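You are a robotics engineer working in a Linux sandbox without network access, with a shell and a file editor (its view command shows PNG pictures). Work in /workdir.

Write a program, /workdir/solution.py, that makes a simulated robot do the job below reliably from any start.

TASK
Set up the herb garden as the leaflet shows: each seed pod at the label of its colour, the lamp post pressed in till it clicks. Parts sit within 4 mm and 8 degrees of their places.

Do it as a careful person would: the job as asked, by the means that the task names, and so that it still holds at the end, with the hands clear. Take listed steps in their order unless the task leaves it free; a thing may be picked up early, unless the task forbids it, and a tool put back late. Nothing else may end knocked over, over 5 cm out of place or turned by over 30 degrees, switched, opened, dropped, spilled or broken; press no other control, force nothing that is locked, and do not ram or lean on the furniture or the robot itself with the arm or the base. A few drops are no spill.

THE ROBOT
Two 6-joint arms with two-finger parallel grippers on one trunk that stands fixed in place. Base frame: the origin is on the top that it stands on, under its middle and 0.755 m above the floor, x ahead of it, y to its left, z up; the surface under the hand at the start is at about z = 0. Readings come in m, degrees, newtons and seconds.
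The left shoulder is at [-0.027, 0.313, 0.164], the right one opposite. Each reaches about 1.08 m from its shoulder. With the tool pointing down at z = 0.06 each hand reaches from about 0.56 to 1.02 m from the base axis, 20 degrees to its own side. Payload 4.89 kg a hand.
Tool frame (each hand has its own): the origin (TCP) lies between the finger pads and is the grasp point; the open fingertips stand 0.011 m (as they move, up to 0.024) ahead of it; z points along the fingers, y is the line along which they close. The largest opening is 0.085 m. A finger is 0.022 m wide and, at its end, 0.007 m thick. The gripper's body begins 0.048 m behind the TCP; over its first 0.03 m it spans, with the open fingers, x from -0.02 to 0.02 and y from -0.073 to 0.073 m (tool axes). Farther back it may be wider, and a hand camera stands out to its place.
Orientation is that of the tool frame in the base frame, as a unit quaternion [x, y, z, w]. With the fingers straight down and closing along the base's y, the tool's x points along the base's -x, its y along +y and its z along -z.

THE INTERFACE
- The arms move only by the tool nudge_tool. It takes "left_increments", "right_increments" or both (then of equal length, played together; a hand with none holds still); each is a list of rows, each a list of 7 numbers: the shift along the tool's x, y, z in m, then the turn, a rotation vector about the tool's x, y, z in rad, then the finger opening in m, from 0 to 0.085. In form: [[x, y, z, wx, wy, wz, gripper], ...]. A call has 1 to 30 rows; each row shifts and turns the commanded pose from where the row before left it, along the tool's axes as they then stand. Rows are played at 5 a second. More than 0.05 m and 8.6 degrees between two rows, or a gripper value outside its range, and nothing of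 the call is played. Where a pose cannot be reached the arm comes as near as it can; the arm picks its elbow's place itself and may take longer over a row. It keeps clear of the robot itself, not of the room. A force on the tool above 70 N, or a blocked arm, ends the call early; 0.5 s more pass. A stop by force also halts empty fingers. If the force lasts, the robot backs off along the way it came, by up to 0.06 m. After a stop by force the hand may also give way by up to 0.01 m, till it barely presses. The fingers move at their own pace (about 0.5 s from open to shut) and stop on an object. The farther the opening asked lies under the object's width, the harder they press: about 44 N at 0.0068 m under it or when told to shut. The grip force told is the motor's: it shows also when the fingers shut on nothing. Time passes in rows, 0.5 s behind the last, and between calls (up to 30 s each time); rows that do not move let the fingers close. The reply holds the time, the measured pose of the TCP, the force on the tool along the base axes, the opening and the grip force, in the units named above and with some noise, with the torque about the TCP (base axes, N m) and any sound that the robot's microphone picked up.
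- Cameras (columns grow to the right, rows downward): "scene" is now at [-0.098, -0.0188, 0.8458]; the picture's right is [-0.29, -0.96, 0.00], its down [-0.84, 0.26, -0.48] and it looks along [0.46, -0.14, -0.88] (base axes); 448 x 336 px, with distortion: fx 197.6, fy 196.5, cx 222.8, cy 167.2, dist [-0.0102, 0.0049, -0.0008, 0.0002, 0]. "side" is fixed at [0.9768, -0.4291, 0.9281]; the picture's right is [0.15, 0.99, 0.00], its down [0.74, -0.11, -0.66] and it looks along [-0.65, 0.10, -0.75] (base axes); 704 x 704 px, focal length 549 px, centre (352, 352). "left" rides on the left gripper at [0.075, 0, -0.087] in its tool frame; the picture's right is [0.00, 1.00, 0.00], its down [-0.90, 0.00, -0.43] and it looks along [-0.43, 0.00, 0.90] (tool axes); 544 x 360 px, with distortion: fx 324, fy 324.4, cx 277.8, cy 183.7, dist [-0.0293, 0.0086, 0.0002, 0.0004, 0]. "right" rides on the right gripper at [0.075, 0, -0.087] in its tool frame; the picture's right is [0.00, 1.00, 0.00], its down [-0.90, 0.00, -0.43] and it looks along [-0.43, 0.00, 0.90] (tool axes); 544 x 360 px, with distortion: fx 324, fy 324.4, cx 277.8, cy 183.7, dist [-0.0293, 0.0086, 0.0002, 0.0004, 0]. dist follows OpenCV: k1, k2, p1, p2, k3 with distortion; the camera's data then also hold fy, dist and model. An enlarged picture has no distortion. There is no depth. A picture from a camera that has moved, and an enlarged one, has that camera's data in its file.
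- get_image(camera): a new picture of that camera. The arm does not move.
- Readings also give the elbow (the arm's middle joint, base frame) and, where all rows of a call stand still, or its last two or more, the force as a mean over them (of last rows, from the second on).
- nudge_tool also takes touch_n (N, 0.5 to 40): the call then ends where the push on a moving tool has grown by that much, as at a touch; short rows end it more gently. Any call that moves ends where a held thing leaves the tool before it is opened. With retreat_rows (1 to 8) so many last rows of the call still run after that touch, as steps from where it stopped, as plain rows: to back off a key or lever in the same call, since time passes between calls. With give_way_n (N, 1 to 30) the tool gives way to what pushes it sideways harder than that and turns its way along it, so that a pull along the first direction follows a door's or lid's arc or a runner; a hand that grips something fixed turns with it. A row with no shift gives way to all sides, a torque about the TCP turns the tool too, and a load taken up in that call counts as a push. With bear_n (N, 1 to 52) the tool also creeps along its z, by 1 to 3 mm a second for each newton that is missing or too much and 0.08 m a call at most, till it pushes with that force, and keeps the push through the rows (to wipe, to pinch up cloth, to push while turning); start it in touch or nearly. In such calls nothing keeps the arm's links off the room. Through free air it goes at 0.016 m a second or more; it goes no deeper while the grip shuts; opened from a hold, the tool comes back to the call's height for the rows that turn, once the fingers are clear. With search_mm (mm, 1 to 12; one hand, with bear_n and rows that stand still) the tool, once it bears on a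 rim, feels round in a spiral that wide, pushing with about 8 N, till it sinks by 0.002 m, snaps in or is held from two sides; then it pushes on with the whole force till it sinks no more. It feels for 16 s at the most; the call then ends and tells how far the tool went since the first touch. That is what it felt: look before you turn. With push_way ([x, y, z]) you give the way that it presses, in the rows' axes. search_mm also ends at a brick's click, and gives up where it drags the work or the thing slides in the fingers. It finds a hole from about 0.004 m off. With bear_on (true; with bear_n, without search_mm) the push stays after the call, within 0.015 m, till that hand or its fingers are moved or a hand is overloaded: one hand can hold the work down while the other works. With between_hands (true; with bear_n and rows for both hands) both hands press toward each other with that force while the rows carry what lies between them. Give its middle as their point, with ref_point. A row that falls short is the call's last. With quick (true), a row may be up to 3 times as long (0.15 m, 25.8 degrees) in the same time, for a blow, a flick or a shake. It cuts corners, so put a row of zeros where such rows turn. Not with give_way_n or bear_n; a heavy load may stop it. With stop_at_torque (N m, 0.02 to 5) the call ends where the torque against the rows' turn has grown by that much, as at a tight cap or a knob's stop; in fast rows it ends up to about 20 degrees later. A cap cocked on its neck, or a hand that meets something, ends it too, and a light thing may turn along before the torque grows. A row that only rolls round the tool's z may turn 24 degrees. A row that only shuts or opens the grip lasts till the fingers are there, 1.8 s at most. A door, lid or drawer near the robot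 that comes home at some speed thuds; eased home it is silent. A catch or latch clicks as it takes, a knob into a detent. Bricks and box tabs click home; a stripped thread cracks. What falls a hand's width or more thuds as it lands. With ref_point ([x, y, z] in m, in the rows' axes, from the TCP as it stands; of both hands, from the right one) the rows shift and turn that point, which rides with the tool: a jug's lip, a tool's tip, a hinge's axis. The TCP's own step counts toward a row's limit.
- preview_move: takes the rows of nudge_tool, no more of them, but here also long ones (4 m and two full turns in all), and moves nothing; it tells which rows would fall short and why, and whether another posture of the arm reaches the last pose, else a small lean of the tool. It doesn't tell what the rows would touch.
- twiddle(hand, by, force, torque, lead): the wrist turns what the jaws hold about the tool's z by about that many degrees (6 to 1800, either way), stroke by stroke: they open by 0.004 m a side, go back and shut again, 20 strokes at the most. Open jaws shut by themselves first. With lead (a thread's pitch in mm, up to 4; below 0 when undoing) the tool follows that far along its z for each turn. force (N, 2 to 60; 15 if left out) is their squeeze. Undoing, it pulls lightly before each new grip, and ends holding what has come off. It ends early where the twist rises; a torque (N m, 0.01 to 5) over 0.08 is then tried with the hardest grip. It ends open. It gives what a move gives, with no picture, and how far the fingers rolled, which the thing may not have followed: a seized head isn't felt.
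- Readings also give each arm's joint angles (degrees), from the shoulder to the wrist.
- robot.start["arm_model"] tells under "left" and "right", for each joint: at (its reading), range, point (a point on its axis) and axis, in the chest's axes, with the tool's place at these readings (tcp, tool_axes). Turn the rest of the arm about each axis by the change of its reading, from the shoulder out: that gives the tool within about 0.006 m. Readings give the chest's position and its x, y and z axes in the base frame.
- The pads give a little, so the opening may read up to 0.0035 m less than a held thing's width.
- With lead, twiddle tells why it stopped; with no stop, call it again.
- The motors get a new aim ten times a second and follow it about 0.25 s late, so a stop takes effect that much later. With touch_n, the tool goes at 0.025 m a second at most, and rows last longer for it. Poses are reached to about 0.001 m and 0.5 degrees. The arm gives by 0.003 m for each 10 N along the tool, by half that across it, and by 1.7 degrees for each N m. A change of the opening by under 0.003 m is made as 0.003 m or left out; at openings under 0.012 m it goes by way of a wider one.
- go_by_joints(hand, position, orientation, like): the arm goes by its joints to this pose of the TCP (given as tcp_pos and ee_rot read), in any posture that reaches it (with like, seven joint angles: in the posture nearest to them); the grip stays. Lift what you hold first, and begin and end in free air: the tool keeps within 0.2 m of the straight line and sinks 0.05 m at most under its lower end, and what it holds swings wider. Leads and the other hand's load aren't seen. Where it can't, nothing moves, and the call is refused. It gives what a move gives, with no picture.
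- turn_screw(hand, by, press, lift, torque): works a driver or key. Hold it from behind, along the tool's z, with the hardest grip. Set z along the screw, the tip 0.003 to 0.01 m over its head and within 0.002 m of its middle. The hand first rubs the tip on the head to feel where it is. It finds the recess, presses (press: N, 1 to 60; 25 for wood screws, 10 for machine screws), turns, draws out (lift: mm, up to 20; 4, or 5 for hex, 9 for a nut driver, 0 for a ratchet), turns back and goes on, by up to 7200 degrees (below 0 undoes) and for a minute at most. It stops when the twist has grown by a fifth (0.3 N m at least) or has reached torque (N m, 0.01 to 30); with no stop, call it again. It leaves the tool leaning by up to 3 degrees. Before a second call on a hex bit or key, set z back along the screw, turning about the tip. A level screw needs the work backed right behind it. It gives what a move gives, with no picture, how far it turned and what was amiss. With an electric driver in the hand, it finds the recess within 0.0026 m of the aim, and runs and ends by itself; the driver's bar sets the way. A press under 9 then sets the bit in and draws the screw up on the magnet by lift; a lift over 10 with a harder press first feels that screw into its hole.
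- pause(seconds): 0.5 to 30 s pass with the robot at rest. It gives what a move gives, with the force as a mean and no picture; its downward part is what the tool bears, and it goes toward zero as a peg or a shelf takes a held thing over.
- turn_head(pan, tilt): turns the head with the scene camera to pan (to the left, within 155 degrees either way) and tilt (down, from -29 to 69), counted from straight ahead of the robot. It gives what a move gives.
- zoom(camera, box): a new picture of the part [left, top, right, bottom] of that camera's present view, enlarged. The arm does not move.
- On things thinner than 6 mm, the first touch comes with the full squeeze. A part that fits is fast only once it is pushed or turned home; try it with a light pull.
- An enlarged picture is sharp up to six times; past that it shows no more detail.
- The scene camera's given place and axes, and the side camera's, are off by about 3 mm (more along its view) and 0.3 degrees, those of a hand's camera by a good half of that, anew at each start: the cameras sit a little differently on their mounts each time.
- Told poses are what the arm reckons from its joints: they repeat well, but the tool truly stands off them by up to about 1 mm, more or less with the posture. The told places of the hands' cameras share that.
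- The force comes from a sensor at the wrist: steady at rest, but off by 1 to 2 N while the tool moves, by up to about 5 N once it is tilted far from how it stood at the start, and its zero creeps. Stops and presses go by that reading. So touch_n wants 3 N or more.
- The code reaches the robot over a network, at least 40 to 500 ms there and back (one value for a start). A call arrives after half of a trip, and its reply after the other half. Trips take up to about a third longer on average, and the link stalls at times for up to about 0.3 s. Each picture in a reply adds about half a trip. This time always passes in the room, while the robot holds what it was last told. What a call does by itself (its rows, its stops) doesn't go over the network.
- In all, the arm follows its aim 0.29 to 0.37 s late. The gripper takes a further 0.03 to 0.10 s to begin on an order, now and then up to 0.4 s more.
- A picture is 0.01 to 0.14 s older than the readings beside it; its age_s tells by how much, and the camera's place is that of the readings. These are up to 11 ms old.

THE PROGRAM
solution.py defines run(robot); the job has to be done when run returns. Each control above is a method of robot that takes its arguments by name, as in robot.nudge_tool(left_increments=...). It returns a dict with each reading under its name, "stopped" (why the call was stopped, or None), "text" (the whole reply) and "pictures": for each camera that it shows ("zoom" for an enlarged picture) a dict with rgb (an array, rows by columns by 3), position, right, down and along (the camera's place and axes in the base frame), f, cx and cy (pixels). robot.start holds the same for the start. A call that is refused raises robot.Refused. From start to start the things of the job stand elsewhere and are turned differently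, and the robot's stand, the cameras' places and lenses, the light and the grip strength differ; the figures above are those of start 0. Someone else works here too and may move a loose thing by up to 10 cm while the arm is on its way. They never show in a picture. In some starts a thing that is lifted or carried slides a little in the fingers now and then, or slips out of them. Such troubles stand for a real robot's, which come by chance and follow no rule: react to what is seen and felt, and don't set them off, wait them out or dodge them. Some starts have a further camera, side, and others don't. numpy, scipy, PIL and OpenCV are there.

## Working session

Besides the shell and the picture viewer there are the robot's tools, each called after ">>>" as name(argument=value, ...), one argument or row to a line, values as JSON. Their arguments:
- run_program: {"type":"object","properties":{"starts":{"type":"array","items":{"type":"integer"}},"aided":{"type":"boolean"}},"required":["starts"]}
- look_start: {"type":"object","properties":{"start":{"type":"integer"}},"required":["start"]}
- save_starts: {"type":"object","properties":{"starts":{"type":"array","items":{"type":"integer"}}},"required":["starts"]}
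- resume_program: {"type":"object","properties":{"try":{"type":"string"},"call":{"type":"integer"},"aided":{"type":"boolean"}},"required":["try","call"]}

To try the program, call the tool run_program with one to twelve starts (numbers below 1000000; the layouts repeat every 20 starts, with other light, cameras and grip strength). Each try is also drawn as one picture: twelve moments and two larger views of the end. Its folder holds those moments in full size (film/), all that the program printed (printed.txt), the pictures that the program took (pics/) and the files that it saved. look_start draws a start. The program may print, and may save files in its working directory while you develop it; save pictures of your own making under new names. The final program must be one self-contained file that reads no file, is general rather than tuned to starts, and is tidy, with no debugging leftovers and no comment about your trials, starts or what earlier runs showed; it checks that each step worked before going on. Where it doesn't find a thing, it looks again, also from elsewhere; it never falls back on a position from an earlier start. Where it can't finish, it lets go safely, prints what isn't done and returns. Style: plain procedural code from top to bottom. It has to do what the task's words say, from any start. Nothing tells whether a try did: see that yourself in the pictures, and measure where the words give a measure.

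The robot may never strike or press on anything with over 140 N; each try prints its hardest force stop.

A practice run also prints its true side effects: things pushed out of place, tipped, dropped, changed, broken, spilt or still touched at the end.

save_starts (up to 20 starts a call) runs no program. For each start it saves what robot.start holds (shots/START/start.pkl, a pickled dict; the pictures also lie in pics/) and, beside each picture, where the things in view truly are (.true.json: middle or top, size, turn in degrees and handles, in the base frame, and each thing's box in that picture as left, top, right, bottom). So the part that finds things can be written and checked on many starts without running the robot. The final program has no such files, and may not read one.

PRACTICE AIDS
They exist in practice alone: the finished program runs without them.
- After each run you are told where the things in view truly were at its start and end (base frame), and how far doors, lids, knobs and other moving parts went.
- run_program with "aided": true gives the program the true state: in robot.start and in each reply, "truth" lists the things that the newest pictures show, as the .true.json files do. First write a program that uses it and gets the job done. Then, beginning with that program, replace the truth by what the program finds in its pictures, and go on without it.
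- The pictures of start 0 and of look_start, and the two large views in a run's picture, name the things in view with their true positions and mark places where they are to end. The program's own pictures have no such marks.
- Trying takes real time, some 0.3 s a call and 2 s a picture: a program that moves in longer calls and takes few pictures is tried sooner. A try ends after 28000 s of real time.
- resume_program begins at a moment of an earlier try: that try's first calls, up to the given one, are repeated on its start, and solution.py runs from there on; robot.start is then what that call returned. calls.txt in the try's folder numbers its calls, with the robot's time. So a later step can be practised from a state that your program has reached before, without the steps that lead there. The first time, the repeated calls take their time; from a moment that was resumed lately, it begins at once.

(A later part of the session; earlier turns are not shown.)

```bash
cd /workdir; cat src/a_vision.py
```

```text
"""Set up the herb garden as the leaflet shows.

Lengths are in mm, angles in degrees, and poses are 4 x 4 matrices in the base frame. Parts are found
by matching the edges of their shapes in the hand cameras' pictures.
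"""
import collections
import functools
import itertools
import re

import cv2
import numpy as np
from scipy.spatial.transform import Rotation


# ---------------------------------------------------------------- poses

def pose(point=(0, 0, 0), yaw=0, pitch=0, roll=0):
    result = np.eye(4)
    result[:3, :3] = Rotation.from_euler("ZYX", [yaw, pitch, roll], degrees=True).as_matrix()
    result[:3, 3] = point
    return result


def twist(step):
    """The pose for a shift (first three numbers) and a rotation vector (last three)."""
    result = pose(step[:3])
    result[:3, :3] = Rotation.from_rotvec(step[3:], degrees=True).as_matrix()
    return result


def untwist(frame):
    return np.r_[frame[:3, 3], Rotation.from_matrix(frame[:3, :3]).as_rotvec(degrees=True)]


def inverse(frame):
    return np.linalg.inv(frame)


def carried(frame, points):
    return np.asarray(points, float) @ frame[:3, :3].T + frame[:3, 3]


def shifted(frame, by):
    result = frame.copy()
    result[:3, 3] += by
    return result


def raised(frame, by):
    return shifted(frame, (0, 0, by))


def yaw_of(frame):
    return np.degrees(np.arctan2(frame[1, 0], frame[0, 0]))


def tilt_of(frame):
    return np.degrees(np.arccos(np.clip(frame[2, 2], -1, 1)))


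def wrapped(angle):
    return (angle + 180) % 360 - 180


def apart(one, other):
    """The level distance between two poses."""
    return np.linalg.norm(one[:2, 3] - other[:2, 3])


# ---------------------------------------------------------------- shapes

def line(start, end, pitch):
    """Points along a straight edge, each followed by the edge's direction."""
    start, span = np.array(start, float), np.subtract(end, start)
    count = max(3, int(np.linalg.norm(span) / pitch))
    points = start + (np.arange(count)[:, None] + 0.5) / count * span
    return np.c_[points, np.tile(span / np.linalg.norm(span), (count, 1))]


def ring(radius, z, pitch, x=0, y=0):
    angle = np.linspace(0, 2 * np.pi, max(12, int(2 * np.pi * radius / pitch)), endpoint=False)
    cos, sin = np.cos(angle), np.sin(angle)
    return np.c_[x + radius * cos, y + radius * sin, z + 0 * cos, -sin, cos, 0 * cos]


def rectangle(x0, x1, y0, y1, z, pitch, corner=0.5):
    return np.vstack([line((x0 + corner, y, z), (x1 - corner, y, z), pitch) for y in (y0, y1)]
                     + [line((x, y0 + corner, z), (x, y1 - corner, z), pitch) for x in (x0, x1)])


def box_edges(x0, x1, y0, y1, z0, z1, pitch):
    return np.vstack([rectangle(x0, x1, y0, y1, z, pitch) for z in (z0, z1)]
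                     + [line((x, y, z0), (x, y, z1), pitch) for x in (x0, x1) for y in (y0, y1)])


def tube_edges(outer_x, outer_y, inner_x, inner_y, z, pitch, x=0, y=0):
    return np.vstack([rectangle(x - half_x, x + half_x, y - half_y, y + half_y, z, pitch, corner=1)
                      for half_x, half_y in ((outer_x, outer_y), (inner_x, inner_y))])


def tube_walls(outer_x, outer_y, inner_x, inner_y, z0, z1):
    return [(-outer_x, outer_x, -outer_y, -inner_y, z0, z1), (-outer_x, outer_x, inner_y, outer_y, z0, z1),
            (-outer_x, -inner_x, -outer_y, outer_y, z0, z1), (inner_x, outer_x, -outer_y, outer_y, z0, z1)]


def box(x0, x1, y0, y1, z0, z1):
    """A convex solid: one row (outward normal, distance from the origin) for each face."""
    return np.tile(np.c_[np.vstack([np.eye(3), -np.eye(3)]), [x1, y1, z1, -x0, -y0, -z0]], (3, 1))


def cone(r0, z0, r1, z1):
    angle = np.arange(16) * np.pi / 8
    slope = (r1 - r0) / (z1 - z0)
    sides = np.c_[np.cos(angle), np.sin(angle), np.full(16, -slope), np.full(16, 0.98 * (r0 - slope * z0))]
    return np.vstack([sides / np.hypot(1, slope), [0, 0, 1, z1], [0, 0, -1, -z0]])


def shape(edges, boxes=(), cones=(), flanks=None, **facts):
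    """A part: its sharp edges, the solids that fill it, and the round flanks that show an outline."""
    return dict(edges=np.vstack(edges), solids=np.array([box(*b) for b in boxes] + [cone(*c) for c in cones]),
                flanks=cones if flanks is None else flanks, **facts)


def solids_at(solids, frame):
    normals = solids[..., :3] @ frame[:3, :3].T
    return np.concatenate([normals, solids[..., 3:] + normals @ frame[:3, 3:]], -1)


HOLES = [(x, 17.8) for x in (-112, -56, 0, 56, 112)]
GAUGE_HOLE = (84, -13.2)
SOCKET = (0, 74)
PEN = (-95, -12)
NOTHING = np.zeros((0, 18, 4))

# Each part's origin is under its middle (the lamp's is under its sleeve); its x runs along the tank.
# "size" is its radius seen from above, "period" the turn after which it looks the same (0 if round).
SHAPES = {
    "tank": shape(
        [rectangle(-150.2, 150.2, -60.15, 60.15, 74.5, 6, corner=8),
         rectangle(-146.1, 146.1, -56.1, 56.1, 74.5, 14, corner=4),
         rectangle(-149.3, 149.3, -59.3, 59.3, 0.3, 10, corner=8),
         tube_edges(12.25, 10.25, 8.3, 6.3, 60, 2.5, *SOCKET), tube_edges(24.1, 19.1, 20.6, 15.6, 15.8, 9, *PEN)],
        [*tube_walls(149.8, 59.8, 146.1, 56.1, 0, 74.5), (-12.2, 12.2, 59, 84.2, 10, 60)],
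        size=162, height=76, period=360),
    "pen": shape(
        [tube_edges(23.8, 19, 20.9, 15.6, z, 1.5) for z in (7.8, 15.8)], tube_walls(23.8, 19, 20.9, 15.6, 7.8, 15.8),
        size=30, height=16, period=180),
    "socket": shape(
        [tube_edges(12.25, 10.25, 8.35, 6.4, 60, 1)], [(-12.2, 12.2, -10.2, 10.2, 10, 60)],
        size=16, height=60, period=180),
    "circulator": shape(
        [rectangle(-20, 20, -15, 15, 1.2, 2.5, corner=1), rectangle(-19.75, 19.75, -14.6, 14.6, 27.6, 2.5, corner=1),
         ring(5, 36.8, 2), ring(5, 28, 2)]
        + [line((x, y, 1), (x, y, 27), 2.5) for x in (-19.65, 19.65) for y in (-14.65, 14.65)],
        [(-19.7, 19.7, -14.7, 14.7, 1, 27.6)], [(5, 27.6, 5, 37)], size=25, height=38, period=180),
    "deck": shape(
        [rectangle(-150.2, 150.2, -60.1, 60.1, 11, 6, corner=3), rectangle(-150.2, 150.2, -60.1, 60.1, 6, 18, corner=3),
         ring(6.7, 11, 1.2, *GAUGE_HOLE)]
        + [ring(17, 11, 3.5, *hole) for hole in HOLES]
        + [line((x + side, -52, 26), (x + side, -40, 26), 3) for x, _ in HOLES for side in (-22.9, 22.9)],
        [(-143.7, 143.7, -53.7, 53.7, 0, 6), (-150.2, 150.2, -60.1, 60.1, 6, 11), (-137, 137, -55, -37, 11, 26)],
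        size=162, height=26, period=360),
    "gauge": shape(
        [ring(7, 65, 1.2), ring(9.5, 50, 1.5), ring(6.1, 0.3, 1.2), ring(9.4, 61.4, 3)],
        cones=[(6.12, 0, 6.12, 50), (9.5, 50, 9.5, 61.4), (9.5, 61.4, 7, 65)], size=10, height=65, period=0),
    "basket": shape(
        [ring(17.4, 47, 3), ring(14.5, 47, 3), ring(21.4, 37, 3), ring(21.4, 34, 3), ring(11.7, 0, 3)],
        cones=[(11.7, 0, 16.5, 34), (21.4, 34, 21.4, 37), (17.4, 37, 17.4, 47)], size=22, height=47, period=0),
    "pod": shape(
        [ring(11.55, 56, 2), ring(4, 56, 1.5), ring(12.4, 33.5, 2), ring(8.55, 0, 2)],
        cones=[(8.55, 0, 12.2, 33.5), (12.4, 33.5, 12.4, 55)], size=13, height=56, period=0),
    "dome": shape(
        [ring(17.95, 31.85, 2), ring(21.2, 0.3, 3.5)], flanks=[(21.2, 0, 20.9, 24)],
        cones=[(21.2, 0, 20.9, 24), (20.9, 24, 18, 32), (18, 32, 6, 36)], size=21, height=36, period=0),
    "post": shape(
        [rectangle(-8, 8, -6, 6, z, 1.5) for z in (0, 190)]
        + [line((x, y, 0), (x, y, 190), 6) for x in (-7.9, 7.9) for y in (-5.9, 5.9)],
        [(-8, 8, -6, 6, 0, 190)], size=10, height=190, period=180),
    "lamp": shape(
        [rectangle(-134.4, 134.4, -73.1, -37.4, z, 7, corner=3) for z in (25.2, 32.2)]
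        + [rectangle(-11.4, 11.4, -9.4, 9.4, 0, 1.5), line((-10, 9.5, 33.5), (10, 9.5, 33.5), 1.5)]
        + [line((x, -36, 33.5), (x, 7, 33.5), 2.5) for x in (-11.35, 11.35)]
        + [line((x, y, 0), (x, y, 22), 2.5) for x in (-11.4, 11.4) for y in (-9.4, 9.4)],
        [(-134.4, 134.4, -73.1, -37.4, 25.2, 32.2), (-11.35, 11.35, -38, 9.5, 22, 33.5), (-11.4, 11.4, -9.4, 9.4, 0, 22)],
        size=154, height=34, period=360),
}


def is_small(kind):
    return max(SHAPES[kind]["size"], SHAPES[kind]["height"]) < 100


def middle_of(kind, frame):
    return carried(frame, (0, 0, SHAPES[kind]["height"] / 2))


@functools.lru_cache
def bulk(kind):
    """Points on a part's edges and all through it. The tank counts as full."""
    part = SHAPES[kind]
    points = np.vstack([part["edges"][:, :3], (0, 0, 0), (0, 0, part["height"])])
    axes = [np.linspace(low, high, int((high - low) / 9) + 2) for low, high in zip(points.min(0), points.max(0))]
    mesh = np.array(list(itertools.product(*axes)))
    return np.vstack([points, mesh[abs(mesh[:, 1]) < 61 if kind == "tank" else gaps(mesh, part["solids"]).min(1) < 0.5]])


def gaps(points, solids):
    """How far each point lies outside each solid."""
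    heights = (points @ solids[..., :3].reshape(-1, 3).T).reshape(len(points), *solids.shape[:2])
    return (heights - solids[..., 3]).max(2)


def fingertip(width):
    """How far the fingertips stand ahead of the TCP at this opening."""
    return np.sqrt(57.5 ** 2 - (width / 2 - 5.7) ** 2) - 33


def finger_boxes(width):
    """Pads, fingers and links at this opening, as boxes in the tool frame."""
    half, tip = width / 2, fingertip(width)
    boxes = [(-11, 11, half, half + 7, tip - 38, tip), (-8, 8, half + 7, half + 13, tip - 38, tip - 6),
             (-14, 14, half, half + 32, tip - 58, tip - 39)]
    return boxes + [(x0, x1, -y1, -y0, z0, z1) for x0, x1, y0, y1, z0, z1 in boxes]


# ---------------------------------------------------------------- matching shapes in pictures

def make_view(shot, mount, fingers):
    """A picture with its camera's pose, its colour gradients and the fingers that stand in it."""
    told = pose(1000 * np.asarray(shot["position"]))
    told[:3, :3] = Rotation.from_matrix(np.c_[shot["right"], shot["down"], shot["along"]]).as_matrix()
    smooth = cv2.GaussianBlur(shot["rgb"].astype(np.float32), (0, 0), 0.8)
    du, dv = (cv2.Sobel(smooth, cv2.CV_32F, *order) / 8 for order in ((1, 0), (0, 1)))
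    tensor = np.dstack([(du * du - dv * dv).sum(2), 2 * (du * dv).sum(2), (du * du + dv * dv).sum(2)])
    return dict(told=told, eye=told @ mount, f=shot["f"], centre=np.array([shot["cx"], shot["cy"]]) - 0.5,
                smooth=smooth, tensor=tensor, grain=max(1.0, np.sqrt(np.percentile(tensor[..., 2], 30))),
                fingers=fingers, responses={})


def project(view, points):
    local = carried(inverse(view["eye"]), points)
    return view["centre"] + view["f"] * local[..., :2] / np.maximum(local[..., 2:], 1)


def on_level(view, pixels, height):
    """Where the rays through these pixels meet a level plane."""
    rays = np.c_[(pixels - view["centre"]) / view["f"], np.ones(len(pixels))] @ view["eye"][:3, :3].T
    return view["eye"][:3, 3] + rays * (height - view["eye"][2, 3]) / np.minimum(rays[:, 2:], -0.3)


def changes(view, earlier):
    """The view with only those edges that lie where it differs from an earlier one from the same place."""
    now, marks, differences = view["smooth"], np.float32([(0, 0), (500, 0), (0, 300), (500, 300)]), []
    warp = cv2.getPerspectiveTransform(np.float32(project(earlier, on_level(view, marks, 30))), marks)
    for matrix in (warp, np.eye(3)):
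        then = cv2.warpPerspective(earlier["smooth"], matrix, now.shape[1::-1], borderMode=cv2.BORDER_REPLICATE)
        then = np.minimum(then * np.median((now + 1) / (then + 1), axis=(0, 1)), 255)
        differences.append(np.maximum(cv2.erode(then, None) - now, now - cv2.dilate(then, None)).max(2))
    changed = cv2.dilate(cv2.erode(np.uint8(np.minimum(*differences) > 10), None), None, iterations=7)
    return dict(view, tensor=view["tensor"] * changed[..., None], responses={})


def inside(view, pixels, margin=3):
    return ((pixels > margin) & (pixels < np.array(view["smooth"].shape[1::-1]) - 1 - margin)).all(-1)


def sample(image, pixels):
    pixels = np.float32(pixels)
    return cv2.remap(image, pixels[..., 0], pixels[..., 1], cv2.INTER_LINEAR, borderMode=cv2.BORDER_REPLICATE)


def hidden(points, eye, solids, margin):
    """Which points lie behind any of the solids, these being grown by the margin."""
    at_eye = solids[..., :3] @ eye - solids[..., 3] - margin
    change = (points @ solids[..., :3].reshape(-1, 3).T).reshape(len(points), *solids.shape[:2])
    change -= solids[..., :3] @ eye
    share = -at_eye / np.where(abs(change) < 1e-9, 1e-9, change)
    entry = np.where(change < 0, share, 0).max(2)
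    leave = np.minimum(np.where(change >= 0, share, 1).min(2), 1)
    return (entry < leave).any(1)


def outline(view, kind, frame, others=NOTHING):
    """The edge points of a part that the camera would see, and their directions."""
    part = SHAPES[kind]
    eye = carried(inverse(frame), view["eye"][:3, 3])
    edges = [part["edges"]]
    for r0, z0, r1, z1 in part["flanks"]:
        cosine = (r0 + (r1 - r0) / (z1 - z0) * (eye[2] - z0)) / max(np.hypot(*eye[:2]), 1e-6)
        if abs(cosine) < 0.9 and z1 - z0 > 5:
            for angle in np.arctan2(eye[1], eye[0]) + np.arccos(cosine) * np.array([1, -1]):
                cos, sin = np.cos(angle), np.sin(angle)
                edges.append(line((r0 * cos, r0 * sin, z0), (r1 * cos, r1 * sin, z1), 2.5))
    edges = np.vstack(edges)
    sight = edges[:, :3] - eye
    keep = abs((sight * edges[:, 3:]).sum(1)) < 0.985 * np.linalg.norm(sight, axis=1)
    # The dome is clear, and the lamp's edges are so round that only its outline is sharp.
    if kind != "dome":
        keep &= ~hidden(edges[:, :3] + sight * (kind == "lamp"), eye, part["solids"], -0.4)
    points = carried(frame, edges[keep, :3])
    keep_too = ~hidden(points, view["eye"][:3, 3], others, -0.3)
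    return points[keep_too], edges[keep, 3:][keep_too] @ frame[:3, :3].T


def across(view, points, directions):
    """The pixels of edge points, and the unit normals of the edges there."""
    pixels = project(view, points)
    along = project(view, points + 0.1 * directions) - pixels
    along /= np.linalg.norm(along, axis=1, keepdims=True) + 1e-12
    return pixels, np.c_[-along[:, 1], along[:, 0]]


def nearest_edges(view, kind, frame, reach, others):
    """For each visible edge point of the part: the normal in the picture, how many pixels along it
    a like edge lies (within reach, in mm), whether there is one, and the pixels per mm there."""
    points, directions = outline(view, kind, frame, others)
    pixels, normals = across(view, points, directions)
    keep = inside(view, pixels) & ~hidden(points, view["eye"][:3, 3], view["fingers"], 0.7)
    points, pixels, normals = points[keep], pixels[keep], normals[keep]
    if len(points) == 0:
        return points, normals, np.zeros(0), np.zeros(0, bool), np.zeros(0)
    scale = view["f"] / carried(inverse(view["eye"]), points)[:, 2]
    span = np.clip(reach * scale, 1.5, 20)[:, None]
    steps = np.arange(-np.ceil(span.max()) - 0.5, span.max() + 1, 0.5)
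    tensor = sample(view["tensor"], pixels[:, None] + steps[:, None] * normals[:, None])
    double = np.c_[normals[:, 0] ** 2 - normals[:, 1] ** 2, 2 * normals[:, 0] * normals[:, 1]]
    power = np.sqrt(np.maximum((tensor[..., :2] * double[:, None]).sum(2), 0))
    before, here, after = power[:, :-2], power[:, 1:-1], power[:, 2:]
    peak = ((here >= before) & (here > after) & (here > 2 * view["grain"]) & (abs(steps[1:-1]) <= span)
            & (here ** 2 > 0.7 * tensor[:, 1:-1, 2]))
    merit = peak * here / (here + 6 * view["grain"]) * np.exp(-(steps[1:-1] / span) ** 2)
    best = np.arange(len(points)), merit.argmax(1)
    bend = np.minimum(before[best] - 2 * here[best] + after[best], -1e-6)
    offsets = steps[1:-1][best[1]] + np.clip(0.25 * (before[best] - after[best]) / bend, -0.3, 0.3)
    return points, normals, offsets, peak[best], scale


def leverage(view, points, normals, pivot):
    """How many pixels edge points move along their normals for each mm and degree of a twist at the pivot."""
    local = carried(inverse(view["eye"]), points)
    depth = local[:, 2:]
    push = view["f"] / depth * np.c_[normals, -(normals * local[:, :2]).sum(1, keepdims=True) / depth]
    push = push @ view["eye"][:3, :3].T @ pivot[:3, :3]
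    return np.c_[push, np.radians(np.cross(carried(inverse(pivot), points), push))]


def solve(rows, offsets, found, tolerance, so_far, spread):
    """A robust least-squares step that keeps the sum of all steps within about the spread."""
    weights, step = found * 1.0, np.zeros(len(spread))
    for _ in range(4):
        weighted = rows.T * weights
        step = np.linalg.solve(weighted @ rows + np.diag(spread ** -2.0), weighted @ offsets - so_far / spread ** 2)
        weights = found / (1 + ((offsets - rows @ step) / tolerance) ** 2)
    return step


def confirmed(view, kind, frame, others):
    """For each edge point of the part that the view should show: whether it does, and the outward normal there."""
    points, normals, offsets, found, scale = nearest_edges(view, kind, frame, 0.6, others)
    outward = np.sign(((project(view, points) - project(view, middle_of(kind, frame))) * normals).sum(1, keepdims=True))
    return found & (abs(offsets) < np.maximum(0.8, 0.5 * scale)), outward * normals


def all_round(view, kind, frame, others):
    """The share of the part's edges that is confirmed on the side where that is least."""
    shown, normals = confirmed(view, kind, frame, others)
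    weights = np.maximum(normals @ ring(1, 0, 1)[:, :2].T - 0.5, 0)
    return (shown @ weights / (weights.sum(0) + 1)).min()


def fit(views, kind, frame, spread, reach=2.0, others=NOTHING, pivot=None, least=0.35):
    """Refine a part's pose in one or more views. The spread says how far it may shift along and turn about the
    pivot's axes. Returns the pose and the share of its visible edges (at least so many of all) that is confirmed."""
    pivot = pose(middle_of(kind, frame)) if pivot is None else pivot
    spread, total, moved = np.array(spread, float), np.zeros(6), frame
    for span in (reach, 0.7 * reach, 0.5 * reach, 0.8, 0.5):
        matches = [(view, *nearest_edges(view, kind, moved, span, others)) for view in views]
        columns = zip(*[(leverage(view, points, normals, pivot), *rest) for view, points, normals, *rest in matches])
        rows, offsets, found, scale = (np.concatenate(column) for column in columns)
        if found.sum() < 12:
            return frame, 0.0
        total += solve(rows, offsets, found, np.maximum(0.4, 0.35 * span * scale), total, spread)
        moved = pivot @ twist(total) @ inverse(pivot) @ frame
    shown = np.concatenate([confirmed(view, kind, moved, others)[0] for view in views])
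    return moved, shown.sum() / max(len(shown), least * len(views) * len(SHAPES[kind]["edges"]))


def responses(view, blur):
    """For eight edge directions: how clearly such an edge lies within so many pixels of each pixel."""
    if blur not in view["responses"]:
        tensor = view["tensor"]
        soft = tensor[..., :2] / (tensor[..., 2:] + (3 * view["grain"]) ** 2)
        kernel = cv2.getStructuringElement(cv2.MORPH_ELLIPSE, (2 * blur + 1, 2 * blur + 1))
        maps = np.array([cv2.dilate(np.maximum(soft @ np.float32([np.cos(a), np.sin(a)]), 0) ** 2, kernel)
                         for a in np.arange(8) * np.pi / 4])
        maps -= 0.6 * maps.mean(0)
        maps[:, [0, -1]] = maps[:, :, [0, -1]] = 0
        view["responses"][blur] = maps
    return view["responses"][blur]


def votes(view, kind, frame, shifts, pitch, others):
    """How well the picture agrees with the part at this pose under each of the shifts."""
    points, directions = outline(view, kind, frame, others)
    if len(points) < 12:
        return np.zeros(len(shifts))
    every, camera = -(-len(points) // 90), inverse(view["eye"])
    points, directions = points[::every], directions[::every]
    normals = across(view, points, directions)[1]
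    bins = np.round(np.arctan2(normals[:, 1], normals[:, 0]) / (np.pi / 8)).astype(int) % 8
    depth = max(50, carried(camera, middle_of(kind, frame))[2])
    maps = responses(view, int(np.clip(round(0.5 * pitch * view["f"] / depth), 1, 8)))
    x, y, z = (np.float32(carried(camera, points))[None] + np.float32(shifts @ camera[:3, :3].T)[:, None]).T
    zoom = np.float32(view["f"]) / np.maximum(z, 1)
    u = np.clip(x * zoom + np.float32(view["centre"][0] + 0.5), 0, maps.shape[2] - 1).astype(np.int32)
    v = np.clip(y * zoom + np.float32(view["centre"][1] + 0.5), 0, maps.shape[1] - 1).astype(np.int32)
    return maps[bins[:, None], v, u].mean(0)


def sweep(views, kind, frames, shifts, pitch, others=NOTHING):
    """Try the part at each of the frames under each of the shifts. Yields distinct poses, the best first."""
    part, ranked = SHAPES[kind], []
    for frame in frames:
        scores = sum(votes(view, kind, frame, shifts, pitch, others) for view in views)
        for _ in range(4):
            best = scores.argmax()
            ranked += [(scores[best], shifted(frame, shifts[best]))] * bool(scores[best] > 0)
            scores[np.linalg.norm(shifts - shifts[best], axis=1) < 3 * pitch] = 0
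    marks, given = [(0, 0, 0), (0, 0, part["height"]), (part["size"] if part["period"] else 0, 0, 0)], np.zeros((0, 3, 3))
    for _, frame in sorted(ranked, key=lambda entry: -entry[0]):
        if (abs(given - carried(frame, marks)).max((1, 2)) > 2.5 * pitch).all():
            given = np.concatenate([given, [carried(frame, marks)]])
            yield frame


def leading(count, items):
    return list(itertools.islice(items, count))


def grid(half, pitch, first=(1, 0, 0), second=(0, 1, 0)):
    steps = np.arange(-(half // pitch), half // pitch + 1) * pitch
    return np.array([a * np.array(first) + b * np.array(second) for a in steps for b in steps], float)


def scan(view, kind, rest, near=None):
    """The places for parts of a kind that rest like this, turned any way, the likeliest first: in all the picture,
    or only near the given points."""
    part, upright = SHAPES[kind], tilt_of(rest) < 1
    length = part["size"] if upright else max(part["size"], part["height"] / 2)
    pitch, tile = (8, 240) if length > 100 else (5, 150) if length > 50 else (3, 90)
    period = part["period"] if upright else 360
    yaws = np.linspace(0, period, int(period / np.degrees(1.2 * pitch / length)) or 1, endpoint=False)
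    edges = np.argwhere(view["tensor"][..., 2] > (2 * view["grain"]) ** 2)[:, ::-1]
    tiles = tile * np.unique(np.round(on_level(view, edges, middle_of(kind, rest)[2])[:, :2] / tile), axis=0)
    frames = [pose((*middle, 0), yaw) @ rest for middle in tiles for yaw in yaws
              if near is None or np.linalg.norm(near[:, :2] - middle, axis=1).min() < 0.75 * tile]
    return sweep([view], kind, frames, grid(tile / 2, pitch), pitch)
```

```bash
cd /workdir; cat src/b_motion.py
```

```text
# ---------------------------------------------------------------- arms and cameras

SIDES = {"left": 1, "right": -1}
WRIST_BACK, WRIST_LINK, WRIST_ASIDE, WRIST_RADIUS = 242, 100, 134, 62
WIDE = 85
# At this height the empty hand crosses over everything.
HIGH = 285
NOMINAL_CAMERA = pose((75, 0, -87)) @ pose(pitch=-25.59) @ pose(yaw=90)
state = {}


class Unfinished(Exception):
    """The job cannot go on."""


def begin(robot):
    start = robot.start
    if RESUME: state.update(robot=robot, reading=robot.pause(seconds=0.5)); return  # dbg
    state.update(robot=robot, reading=start, lens=start["pictures"], mount={hand: np.eye(4) for hand in SIDES},
                 opening={hand: WIDE for hand in SIDES}, loose={hand: [] for hand in SIDES},
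                 spots={hand: [] for hand in SIDES}, calibrated=[], busy=None, clicked=False,
                 placed={"tank": dict(kind="tank", offset=pose()), "pen": dict(kind="pen", offset=pose((*PEN, 0))),
                         "socket": dict(kind="socket", offset=pose((*SOCKET, 0)))})
    state["aim"] = {hand: measured(hand) for hand in SIDES}
    state["base"] = {hand: 1000 * np.add(start["arm_model"][hand]["point"][0], start["chest position"])[:2]
                     for hand in SIDES}


def measured(hand):
    result = pose(1000 * np.array(state["reading"][hand + "_tcp_pos"]))
    result[:3, :3] = Rotation.from_quat(state["reading"][hand + "_ee_rot"]).as_matrix()
    return result


def width_of(hand):
    return 1000 * state["reading"][hand + "_width"]


def tool(point, yaw=0, lean=0):
    """A hand that points down. With a lean it tips about its closing line, the wrist away from the camera."""
    return pose(point, yaw, lean) @ np.diag([-1.0, 1, -1, 1])


def from_base(hand, frame):
    return carried(frame, (0, 0, -WRIST_BACK))[:2] - state["base"][hand]


def arm_bearing(hand, frame):
    x, y = from_base(hand, frame)
    return np.degrees(np.arctan2(y, x) + SIDES[hand] * np.arcsin(min(1, WRIST_ASIDE / np.hypot(x, y))))


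def wrist_turn(hand, frame):
    """How far the last joint stands from the middle of its range."""
    return wrapped(np.degrees(np.arctan2(-frame[0, 1], frame[1, 1])) - arm_bearing(hand, frame))


def arm_normal(hand, frame):
    bearing = np.radians(arm_bearing(hand, frame))
    return np.array([-np.sin(bearing), np.cos(bearing), 0])


def wrist_joints(hand, frame):
    """The middles of the wrist's three housings."""
    normal, centre = arm_normal(hand, frame), carried(frame, (0, 0, -WRIST_BACK))
    back = np.cross(normal, frame[:3, 2])
    first = centre + WRIST_LINK * back / np.linalg.norm(back)
    return np.array([centre, first, first + SIDES[hand] * WRIST_ASIDE * normal])


def between(hand, first, last, stride, turn):
    """Poses from the first to the last: round the arm's base, and turning the way that the last joint allows."""
    spin = wrist_turn(hand, last) + arm_bearing(hand, last) - wrist_turn(hand, first) - arm_bearing(hand, first)
    tip = np.r_[0, 0, 0, untwist(inverse(pose(yaw=spin) @ first) @ last)[3:]]
    near, far = (complex(*from_base(hand, frame)) for frame in (first, last))
    count = max(1, int(np.ceil(max(abs(spin) / turn, np.linalg.norm((last - first)[:3, 3]) / stride))))
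    while True:
        path = [first]
        for share in np.arange(1, count + 1) / count:
            onward = pose(yaw=share * spin) @ first @ twist(share * tip)
            wrist = near * (far / near) ** share
            onward[:2, 3] += (wrist.real, wrist.imag) - from_base(hand, onward)
            onward[2, 3] = first[2, 3] + share * (last[2, 3] - first[2, 3])
            path.append(onward)
        steps = np.array([untwist(inverse(one) @ other) for one, other in zip(path, path[1:])])
        if (np.linalg.norm(steps.reshape(-1, 2, 3), axis=2) <= (stride, turn)).all():
            return path, steps
        count += 1 + count // 10


def rows_through(hand, targets, stride, turn=8.0, rest=1):
    rows, opening = [], state["opening"][hand] / 1000
    for first, last in zip([state["aim"][hand], *targets], targets):
        steps = np.vstack([between(hand, first, last, stride, turn)[1], np.zeros((rest, 6))])
        rows += np.c_[steps[:, :3] / 1000, np.radians(steps[:, 3:]), np.full(len(steps), opening)].tolist()
    return rows


def play(hand, rows, **options):
    """Play rows, and draw the pose that is taken to be commanded toward the measured one.
    Returns whether all rows ran without a stop."""
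    done = True
    for first in range(0, len(rows), 30):
        try:
            reading = state["robot"].nudge_tool(**{hand + "_increments": rows[first:first + 30]}, **options)
            state.update(reading=reading, clicked=state["clicked"] or bool(re.search("heard:.*(snap|click)", reading["text"])))
            done = not reading["stopped"] and "out of reach" not in reading["text"]
        except state["robot"].Refused:
            done = False
        if not done:
            break
    shift, turn = untwist(inverse(state["aim"][hand]) @ measured(hand)).reshape(2, 3)
    state["aim"][hand] = state["aim"][hand] @ twist(np.r_[shift * (0.6 if done and np.linalg.norm(shift) < 1.5 else 1),
                                                          turn * (0.3 if np.linalg.norm(turn) < 0.8 else 1)])
    return done


def move(hand, *targets, opening=None, stride=40, **options):
    """Move through the targets, by so many mm a row. Returns whether the hand got there."""
    if opening is not None:
        state["opening"][hand] = opening
    rows = rows_through(hand, targets, stride)
    state["aim"][hand] = targets[-1]
    return play(hand, rows, **options)


def set_fingers(hand, opening):
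    state["opening"][hand] = opening
    play(hand, [[0.0] * 6 + [opening / 1000]] * 3)


def reachable(hand, targets):
    rows = rows_through(hand, targets, 130, turn=45, rest=0)
    try:
        return "every row is in reach" in state["robot"].preview_move(**{hand + "_increments": rows})["text"]
    except state["robot"].Refused:
        return False


def camera_of(hand):
    return measured(hand) @ NOMINAL_CAMERA @ state["mount"][hand]


def look(hand, points=None, margin=25):
    """A view from the hand's camera: all of it, or enlarged round the given points."""
    lens = state["lens"][hand]
    size = np.array(lens["rgb"].shape[1::-1], float)
    middle, half = size / 2, size / 2
    if points is not None:
        pixels = project(dict(eye=camera_of(hand), f=lens["f"], centre=np.array([lens["cx"], lens["cy"]])), points)
        low, high = pixels.min(0) - margin, pixels.max(0) + margin
        half = size / 2 * np.clip(((high - low) / size).max(), 0.2, 1)
        middle = np.clip((low + high) / 2, half, size - half)
    window = [int(round(value)) for value in (*(middle - half), *(middle + half))]
    shot = state["robot"].zoom(camera=hand, box=window)["pictures"]["zoom"]
    fingers = solids_at(np.array([box(*b) for b in finger_boxes(width_of(hand))]), measured(hand))
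    return make_view(shot, state["mount"][hand], fingers)


def viewing(point, distance, yaw, lean=25.59):
    """The hand's pose at which its camera looks at the point from that far. By default it looks straight down."""
    camera = tool((0, 0, 0), yaw, lean) @ NOMINAL_CAMERA
    return tool(np.array(point) - distance * camera[:3, 2] - camera[:3, 3], yaw, lean)


def in_reach(hand, frame):
    return (255 < np.linalg.norm(from_base(hand, frame)) < 800 and abs(wrist_turn(hand, frame)) < 165
            and abs(arm_normal(hand, frame) @ frame[:3, 2]) < 0.85)


def turn_between(hand, one, other):
    return abs(wrist_turn(hand, one) + arm_bearing(hand, one) - wrist_turn(hand, other) - arm_bearing(hand, other))


def way_over(start, end, height=HIGH):
    """The poses of a way that rises to the height, crosses and comes down."""
    if apart(start, end) < 12 and np.linalg.norm(untwist(inverse(start) @ end)[3:]) < 10:
        return [end]
    return ([raised(start, height - start[2, 3])] * bool(start[2, 3] < height - 1)
            + [raised(end, height - end[2, 3])] * bool(end[2, 3] < height - 1) + [end])


def travel(hand, end, opening, height=HIGH):
    return move(hand, *way_over(state["aim"][hand], end, height), opening=opening)


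def park(hand):
    x, y = state["base"][hand] + ((270, 140) if hand == "left" else (140, -500))
    travel(hand, tool((x, y, 350)), WIDE, 330)


def stand_over(hand, point, distance, yaws, lean=25.59):
    """Bring the camera to look at the point, with the first of these turns of the hand that the arm reaches."""
    for slant in (lean, lean + 12, lean - 12):
        for yaw in yaws:
            target = viewing(point, distance, yaw, slant)
            way = way_over(state["aim"][hand], target)
            if in_reach(hand, target) and reachable(hand, way) and move(hand, *way, opening=WIDE):
                return True
    return False


def near_turns(hand, yaw=None):
    """Turns of the hand all round, beginning with the given or the present one."""
    if yaw is None:
        yaw = np.degrees(np.arctan2(-state["aim"][hand][0, 1], state["aim"][hand][1, 1]))
    return [yaw + step for step in sorted(range(-150, 181, 30), key=abs)]
```

```bash
cd /workdir; cat src/c_task.py
```

```text
# ---------------------------------------------------------------- finding things

TRAY = 6
KINDS = {"left": ("deck", "lamp", "post", "gauge", "circulator"), "right": ("basket", "pod", "dome")}
FIRST_LOOK = {"left": (375, 150), "right": (390, -465)}
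# The share of a part's edges that a picture has to confirm, and points on its top whose colour is checked.
LEAST = {"tank": 0.7, "deck": 0.68, "lamp": 0.7, "post": 0.4, "gauge": 0.42, "circulator": 0.42, "basket": 0.48,
         "pod": 0.4, "dome": 0.4}
FACES = {"basket": np.vstack([ring(13, 46, 5), ring(10, 46, 5)]), "pod": ring(8, 56, 3), "gauge": ring(4, 65, 2),
         "dome": ring(9, 34, 3), "circulator": rectangle(-16, 16, -11, 11, 28, 3), "tank": ring(20, 4, 9),
         "post": rectangle(-6, 6, -4, 4, 190, 1.5), "deck": line((-120, -15, 11), (60, -15, 11), 20),
         "lamp": line((-120, -55, 31), (120, -55, 31), 20)}
# The ways in which a part may lie when it has fallen: its pitch and roll.
ASKEW = [(0, 0), (12, 0), (-12, 0), (0, 19), (0, -19)]
RESTS = {"basket": [(74, 0), (180, 0)], "pod": [(85, 0), (180, 0)], "dome": [(90, 0), (180, 0)], "gauge": [(86, 0)],
         "post": [(90, 0), (0, 90)], "circulator": [(90, 0), (0, 90), (150, 0), (0, 140)], "deck": ASKEW, "lamp": ASKEW}
# How far a fit may shift and turn a part: one that stands, one that lies, and one that is seen from two sides.
STANDING, LYING, FREE = (20, 20, 1, 0.1, 0.1, 20), (20, 20, 1.5, 4, 4, 20), (10, 10, 10, 10, 10, 10)


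def paint(view, frame, points):
    return sample(view["smooth"], project(view, carried(frame, points[:, :3]))[None])


def colours(view, frame, points):
    """Hue, saturation and brightness at points of a part."""
    return cv2.cvtColor(paint(view, frame, points), cv2.COLOR_RGB2HSV)[0]


def hue_of(shades):
    """The hue of the stronger colours among these."""
    return np.degrees(np.angle((shades[:, 1] ** 3 * np.exp(1j * np.radians(shades[:, 0]))).sum()))


def face_of(kind, frame):
    """Points that show a part's colour: on its top if it stands, else inside it."""
    return FACES[kind][:, :3] - (0, 0, 9 * (tilt_of(frame) > 30))


def stands_out(view, kind, frame):
    """Whether a part's top is of one colour, and differs from what lies round it."""
    within, without = (paint(view, frame, FACES[kind][:, :3] * scale)[0] for scale in (1, (1.6, 1.8, 1)))
    scatter = np.linalg.norm(within - np.median(within, axis=0), axis=1)
    return np.percentile(np.linalg.norm(within - without, axis=1), 25) > max(12, np.percentile(scatter, 75))


def looks_like(view, kind, frame):
    face, lying = face_of(kind, frame), tilt_of(frame) > 30
    if inside(view, project(view, carried(frame, face))).mean() < (0.9 if SHAPES[kind]["size"] < 100 else 0.4):
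        return False
    shades = colours(view, frame, face)
    hue, (saturation, value) = hue_of(shades), np.median(shades[:, 1:], axis=0)
    if kind == "basket":
        return np.percentile(shades[:, 2], 10) < 80 and saturation < 0.5
    if kind == "pod":
        dotted = lying or colours(view, frame, ring(1.5, 56, 1))[:, 2].mean() < 0.85 * value
        return saturation > 0.18 and value > 90 and dotted
    if kind == "gauge":
        return abs(hue - 27) < 18 and saturation > 0.3 and value > 150
    if kind == "circulator":
        grey = saturation < (0.15 if 55 < hue < 170 else 0.36)
        return value < 180 and grey and (lying or stands_out(view, kind, frame))
    if kind == "post":
        return value > 120 and saturation < 0.2 and (lying or stands_out(view, kind, frame))
    if kind == "dome":
        return saturation < 0.4 and value > 80 and np.percentile(shades[:, 2], 10) > 0.7 * value
    return saturation < 0.3 and value > 90


def solids_of(parts):
    return np.concatenate([NOTHING] + [solids_at(SHAPES[part["kind"]]["solids"], part["frame"]) for part in parts])


def clearance(points, solids):
    """How near the points come to the solids."""
    return gaps(points, solids).min() if len(solids) else np.inf


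def body_of(part):
    return carried(part["frame"], bulk(part["kind"]))


def lowest(kind, frame):
    return carried(frame, bulk(kind))[:, 2].min()


def resting(kind, frame, floor):
    """A part's pose when it lies turned like the frame on a floor of that height, with its middle over the origin."""
    return shifted(frame, (*-middle_of(kind, frame)[:2], floor - lowest(kind, frame)))


def frame_of(name):
    return state["tank"] @ state["placed"][name]["offset"]


def assembly(without=()):
    """The tank and all that is in place."""
    return [dict(kind=part["kind"], frame=frame_of(name)) for name, part in state["placed"].items()
            if name not in without and part["kind"] not in ("socket", *without)]


def landmark():
    """What shows where the garden stands: the tank, till the deck covers it."""
    return "deck" if "deck" in state["placed"] else "tank"


def note_pose(name, frame):
    """Note where a part of the garden was seen. The tank and the deck take all the rest along."""
    if name in ("tank", "deck"):
        tank = frame @ inverse(state["placed"][name]["offset"])
        state["tank"] = pose((*tank[:2, 3], 0), yaw_of(tank))
    else:
        state["placed"][name]["offset"] = inverse(state["tank"]) @ frame


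def corners(kind, frame, margin=0):
    size = SHAPES[kind]["size"] + margin
    return carried(frame, list(itertools.product((-size, size), (-size, size), (0, SHAPES[kind]["height"]))))


def search(view, kind, rests, known, least, near=None):
    """The parts of a kind that a picture shows resting in these ways beside the known things, the clearest first.
    A place counts for less where a try has failed before."""
    solids, hits, big = solids_of(known), [], SHAPES[kind]["size"] > 100
    core = np.vstack([FACES[kind][:, :3] - (0, 0, 2), (0, 0, 2)])
    for rest in rests:
        upright = tilt_of(rest) < 1
        free = (rough for rough in scan(view, kind, rest, near) if clearance(carried(rough, core), solids) > 0)
        for rough in leading(8 if big else 40, free):
            frame, quality = fit([view], kind, rough, STANDING if upright else LYING, 9 if big else 3.5)
            if quality < least - 0.15:
                continue
            frame, quality = spot(view, kind, frame, 7, solids) if upright else fit([view], kind, frame, LYING, 1, solids)
            doubts = sum(alike(kind, frame, other) for other in state["doubts"][kind, len(rests) > 1])
            if quality > least and doubts < 2 and looks_like(view, kind, frame):
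                hits.append(dict(kind=kind, frame=frame, overview=view, views=[],
                                 merit=quality + 0.5 * all_round(view, kind, frame, solids) - 0.5 * doubts,
                                 hue=hue_of(colours(view, frame, face_of(kind, frame)))))
    return distinct(hits)


def doubt(part, frame):
    """Note a failed try on a part at this pose. Those taken for standing and for fallen are kept apart."""
    state["doubts"][part["kind"], bool(part["views"])].append(frame)


def distinct(hits):
    """The best hit at each place."""
    found = []
    for hit in sorted(hits, key=lambda entry: -entry["merit"]):
        found += [hit] * (not any(alike(hit["kind"], hit["frame"], other["frame"], 1.5) for other in found))
    return found


def alike(kind, one, other, sizes=0.7):
    """Whether a part at these two poses has its middle and its top at about the same places."""
    points = [(0, 0, SHAPES[kind]["height"] / 2), (0, 0, SHAPES[kind]["height"])]
    return np.linalg.norm(carried(one, points) - carried(other, points), axis=1).max() < sizes * SHAPES[kind]["size"]


def spot(view, kind, guess, slack, others, rise=1.0, least=0.35):
    """Find a part within so many mm of where it is expected."""
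    part = SHAPES[kind]
    pitch = max(1.0, slack / 12)
    turn = np.degrees(1.5 * pitch / part["size"])
    yaws = np.arange(-4, 5) * turn if part["period"] else [0]
    rough = leading(3, sweep([view], kind, [guess @ pose(yaw=yaw) for yaw in yaws], grid(slack, pitch), pitch, others))
    fits = [fit([view], kind, frame, (2, 2, rise, 0.1, 0.1, 3), 1.5 * pitch, others, least=least)
            for frame in [guess] + rough]
    return max(fits, key=lambda hit: hit[1] * (1.2 if hit is fits[0] else 1))


def sight(view, name, slack, others=NOTHING, least=0.4):
    """Bring the pose of a part of the garden up to date. Returns whether the picture shows it about where it was."""
    kind = state["placed"][name]["kind"]
    others = np.concatenate([others, solids_of(assembly(without=(name, "tank", "pen")))])
    frame, quality = spot(view, kind, frame_of(name), slack, others, 0.1, 0.12)
    dbg('sight', name, untwist(inverse(frame_of(name)) @ frame), quality)  # dbg
    if quality > least:
        note_pose(name, frame)
    return quality > least


def garden_in(view):
    """The pose of the tank, or of the deck on it with all that it bears, as a picture shows it, or None."""
    kind, best, rating = landmark(), None, LEAST[landmark()]
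    for rough in leading(8, scan(view, kind, state["placed"][kind]["offset"])):
        frame, cover = fit([view], kind, rough, STANDING, 9)[0], NOTHING
        if kind == "deck":
            change = frame @ inverse(frame_of(kind))
            if abs(yaw_of(change)) > 90:
                continue
            cover = solids_at(solids_of(assembly(without=("tank", "pen", "deck"))), change)
        frame, quality = fit([view], kind, frame, STANDING, 2, cover)
        if quality > rating and looks_like(view, kind, frame):
            best, rating = frame, quality
    dbg('garden', *([] if best is None else [best[:2, 3], yaw_of(best), rating]))  # dbg
    return best


def find_garden(hand):
    """Search the table for the garden, and look at it from right above."""
    middle = state["tank"][:2, 3] if "tank" in state else np.array([330, -130])
    places = [middle + step for step in ((0, 0), (0, 150), (0, -150), (120, 0), (-110, 0))]
    for _ in range(9):
        if places and stand_over(hand, (*places[0], 70), 420, near_turns(hand, 0)):
            frame = garden_in(look(hand))
            if frame is not None and np.linalg.norm(frame[:2, 3] - places[0]) < 45:
                note_pose(landmark(), frame)
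                return
            places[1:1] = [frame[:2, 3]] if frame is not None else []
        del places[:1]
    raise Unfinished(f"the {landmark()} was not found")


def adjust(sights, frame):
    """The camera's pose on its mount and the thing's pose that agree best with several sights of that thing,
    and how many pixels its edges then miss by."""
    spread, total = np.array([2, 2, 2, 0.25, 0.25, 0.25, 20, 20, 0.1, 0.05, 0.05, 10]), np.zeros(12)
    pivot, moved = pose(frame[:3, 3]), frame
    for tolerance in (5, 2, 1, 0.5, 0.3):
        rows, offsets = [], []
        for view, model, normals, seen in sights:
            view["eye"], points = view["told"] @ twist(total[:6]), carried(moved, model)
            rows.append(np.c_[-leverage(view, points, normals, view["eye"]), leverage(view, points, normals, pivot)])
            offsets.append(seen - (project(view, points) * normals).sum(1))
        offsets = np.concatenate(offsets)
        total += solve(np.vstack(rows), offsets, np.ones(len(offsets)), tolerance, total, spread)
        moved = pivot @ twist(total[6:]) @ inverse(pivot) @ frame
    return twist(total[:6]), moved, np.median(abs(offsets))


def edges_seen(view, kind, frame, others):
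    """The edge points of a thing that a picture shows, with their normals and places in it, or None."""
    frame = spot(view, kind, frame, 8, others, 3)[0]
    frame, quality = fit([view], kind, frame, (5, 5, 5, 0.5, 0.5, 2), 1.0, others)
    if quality < 0.55:
        return None
    points, normals, offsets, found, _ = nearest_edges(view, kind, frame, 0.7, others)
    seen = (project(view, points) * normals).sum(1) + offsets
    return view, carried(inverse(frame), points[found]), normals[found], seen[found]


def calibrate(hand):
    """Work out how the camera sits on the hand, from views of the garden from several sides."""
    kind = landmark()
    frame, sights = frame_of(kind), []
    bearing = arm_bearing(hand, tool(frame[:3, 3]))
    for turn, lean, distance, aside in ((0, 25, 400, 40), (-100, 8, 300, -30), (20, 0, 300, 0), (110, 30, 300, 30),
                                        (-50, 15, 350, 0), (60, 10, 350, -30)):
        middle = carried(frame, (aside, 0, SHAPES[kind]["height"]))
        if len(sights) < 4 and stand_over(hand, middle, distance, near_turns(hand, bearing + turn), lean):
            seen = edges_seen(look(hand), kind, frame, solids_of(assembly(without=("tank", "pen", "deck"))))
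            sights += [seen] if seen else []
    if len(sights) < 3:
        return False
    mount, frame, miss = adjust(sights, frame)
    dbg('cal', hand, untwist(mount), untwist(inverse(frame_of(kind)) @ frame), miss, len(sights))  # dbg
    if miss < 0.5:
        state["mount"][hand] = mount
        note_pose(kind, frame)
    return miss < 0.5


def read_labels(hand):
    """The hue of the label at each hole."""
    for yaw in (0, 90, -90, 180):
        if stand_over(hand, carried(frame_of("deck"), (0, -20, 26)), 380, near_turns(hand, yaw_of(state["tank"]) + yaw)):
            view = look(hand)
            if not sight(view, "deck", 8):
                find_garden(hand)
                continue
            hues = []
            for x, _ in HOLES:
                points = rectangle(x - 20, x + 20, -50, -42, 26, 2)[:, :3]
                there = carried(frame_of("deck"), points)
                seen = inside(view, project(view, there)) & ~hidden(there, view["eye"][:3, 3], view["fingers"], 2)
                if seen.mean() > 0.4:
                    hues.append(hue_of(colours(view, frame_of("deck"), points[seen])))
            dbg('labels', np.array(hues))  # dbg
            if len(hues) == len(HOLES) and all(abs(wrapped(a - b)) > 20 for a, b in itertools.combinations(hues, 2)):
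                return np.array(hues)
    raise Unfinished("the labels could not be read")


def wanted(part, step):
    """Whether a part serves for the step: a pod has to be of its label's colour."""
    if part["kind"] != step["kind"]:
        return False
    return part["kind"] != "pod" or abs(wrapped(state["labels"] - part["hue"])).argmin() == step["hole"]


def unaccounted(hand, kind):
    """How many parts of a kind are neither in place nor known to lie somewhere."""
    return (sum(step["kind"] == kind and step["name"] not in state["placed"] for step in STEPS)
            - sum(part["kind"] == kind for part in state["loose"][hand]))


def bystanders(hand, part=None):
    return [other for other in state["loose"][hand] + assembly() if other is not part]


def ways_to_lie(kind, frame):
    """Poses about the middle of a fallen part: turned any way if it is short, and else tilted a little."""
    part, middle = SHAPES[kind], middle_of(kind, frame)
    if not is_small(kind):
        return [twist(np.r_[middle, tilt]) @ pose(-middle) @ frame @ pose(yaw=spin)
                for tilt in grid(16, 4) for spin in (0, 90)[:1 + (kind == "post")]]
    return [pose(middle, yaw, pitch) @ pose((0, 0, -part["height"] / 2), spin) for pitch in range(0, 181, 12)
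            for yaw in np.linspace(0, 360, 1 + int(30 * np.sin(np.radians(pitch))), endpoint=False)
            for spin in range(0, part["period"] or 1, 15)]


def likelihood(views, kind, frame, others):
    """How well the views bear a pose out. It counts against it if the part would be sunk in something, or float."""
    points = carried(frame, bulk(kind))
    gap = min(points[:, 2].min(), clearance(points, others) + 1)
    share = np.mean([(confirmed(view, kind, frame, others)[0] - 0.3).sum() for view in views]) / len(SHAPES[kind]["edges"])
    return share - 0.04 * max(0, -1.5 - gap) - 0.005 * max(0, gap - TRAY - 2)


def examine(hand, part, others):
    """Work out from two near views how a fallen part lies. Returns whether it is there."""
    kind, views = part["kind"], part["views"]
    middle, pitch = middle_of(kind, part["frame"]), 4 if SHAPES[kind]["size"] > 100 else 2
    for lean, turn in ((25, 0), (0, 90)):
        eyes = {yaw + turn: (viewing(middle, 380, yaw + turn, lean) @ NOMINAL_CAMERA)[:3, 3] for yaw in near_turns(hand)}
        yaws = sorted(eyes, key=lambda yaw: hidden(middle + grid(12, 12), eyes[yaw], others, 0).sum())
        if not stand_over(hand, middle, 380, yaws, lean):
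            return False
        views.append(look(hand, corners(kind, part["frame"], 40)))
    ray = (middle - views[0]["eye"][:3, 3]) / np.linalg.norm(middle - views[0]["eye"][:3, 3])
    shifts = np.vstack([grid(2 * pitch, pitch) + depth * ray for depth in np.arange(-40, 41, pitch)])
    rough = leading(120, sweep(views[:1], kind, ways_to_lie(kind, part["frame"]), grid(27, 3), 3, others))
    rough = leading(24, sweep([part["overview"], *views], kind, [part["frame"], *rough], shifts, pitch, others))
    fits = [fit(views, kind, frame, FREE, 2 * pitch, others) for frame in [part["frame"], *rough]]
    part["frame"], quality = max(fits, key=lambda hit: likelihood(views, kind, hit[0], others))
    part["hue"] = hue_of(colours(views[0], part["frame"], face_of(kind, part["frame"])))
    dbg('examine', kind, middle_of(kind, part['frame']), 'tilt', tilt_of(part['frame']), 'low', lowest(kind, part['frame']), quality, looks_like(views[0], kind, part['frame']), likelihood(views, kind, part['frame'], others), 'round', *[all_round(v, kind, part['frame'], others) for v in views])  # dbg
    return (quality > 0.45 and sum(all_round(view, kind, part["frame"], others) for view in views) > 0.1
            and looks_like(views[0], kind, part["frame"]) and lowest(kind, part["frame"]) > -4)


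def find_fallen(hand, step, views, least):
    """Search the views for the step's part lying on the table, on the garden, or leaning against that."""
    kind, hits = step["kind"], []
    known = [other for other in bystanders(hand) if not ("views" in other and wanted(other, step))]
    for view in views:
        for floors, near in (((TRAY / 2,), None), ((45, 82), carried(state["tank"], bulk("tank")))):
            rests = [resting(kind, pose((0, 0, 0), 0, *rest), floor) for rest in {(0, 0), *RESTS[kind]} for floor in floors]
            hits += search(view, kind, rests, known, least, near)
    hits = distinct(hit for hit in hits if wanted(hit, step))
    dbg('fallen', *['(%.0f,%.0f,%.0f)%.0f/%.2f' % (*middle_of(kind, p['frame']), tilt_of(p['frame']), p['merit']) for p in hits[:8]])  # dbg
    for part in hits[:3]:
        seen_at = part["frame"]
        if examine(hand, part, solids_of(known)) and wanted(part, step):
            loose = [other for other in state["loose"][hand] if clearance(body_of(part), solids_of([other])) > -4]
            state["loose"][hand] = loose + [part]
            return part
        state["doubts"][kind, True] += [seen_at] * 2
    return None


def watch_garden(hand):
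    """A view of the garden, always from the same place. Its pose is brought up to date if it has been moved."""
    state.setdefault("home", state["tank"][:2, 3])
    if not stand_over(hand, (*state["home"], 0), 450, near_turns(hand, 45 * (1 + SIDES[hand]))):
        raise Unfinished("the garden is out of reach")
    view = look(hand)
    if not sight(view, landmark(), 8, least=LEAST[landmark()]):
        find_garden(hand)
    return view


def overviews(hand):
    """Views of the hand's side of the table, of where a part fell, and of all round."""
    (x, y), side = FIRST_LOOK[hand], SIDES[hand]
    places = [(x, y, 0)] + [(*place, 0) for place in state["falls"][-1:]] + [(x, y - 150 * side, 90)]
    places += [(*state["tank"][:2, 3], 90), (x, y + 120 * side, -90), (x + 120, y, 0), (x - 120, y, 0),
               (480, -100, 90), (200, -100, -90)]
    for x, y, yaw in places:
        if stand_over(hand, (x, y, 0), 450, near_turns(hand, yaw + 45 * (1 + side))):
            yield look(hand)


def survey(hand, step):
    """Look over the loose parts, from more places if need be, and return one for the step. A part that fell comes
    first: it is sought where the pictures have changed since all was last in order."""
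    state["loose"][hand] = []
    garden = watch_garden(hand)
    for count, view in enumerate(overviews(hand)):
        loose = state["loose"][hand]
        for kind in KINDS[hand]:
            if unaccounted(hand, kind) > 0:
                loose += search(view, kind, [pose((0, 0, TRAY))], bystanders(hand), LEAST[kind])[:unaccounted(hand, kind)]
        dbg('seen', *['%s(%.0f,%.0f)%.2f' % (p['kind'][:3], *p['frame'][:2, 3], p['merit']) for p in loose])  # dbg
        if "far" not in state and loose:
            state["far"] = max(body_of(part)[:, 0].max() for part in loose)
        if state["in order"] is None or not (count or state["falls"] or any(unaccounted(hand, kind) for kind in KINDS[hand])):
            state["in order"] = garden, view
        fitting, part = [part for part in loose if wanted(part, step)], None
        if count == 0 and (state["falls"] or not fitting):
            part = find_fallen(hand, step, list(map(changes, (garden, view), state["in order"])), 0.3)
        elif not fitting:
            part = find_fallen(hand, step, [view], LEAST[step["kind"]])
        if part or fitting:
            return part or max(fitting, key=lambda hit: hit["frame"][0, 3] + 300 * hit["merit"])
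    return None
```

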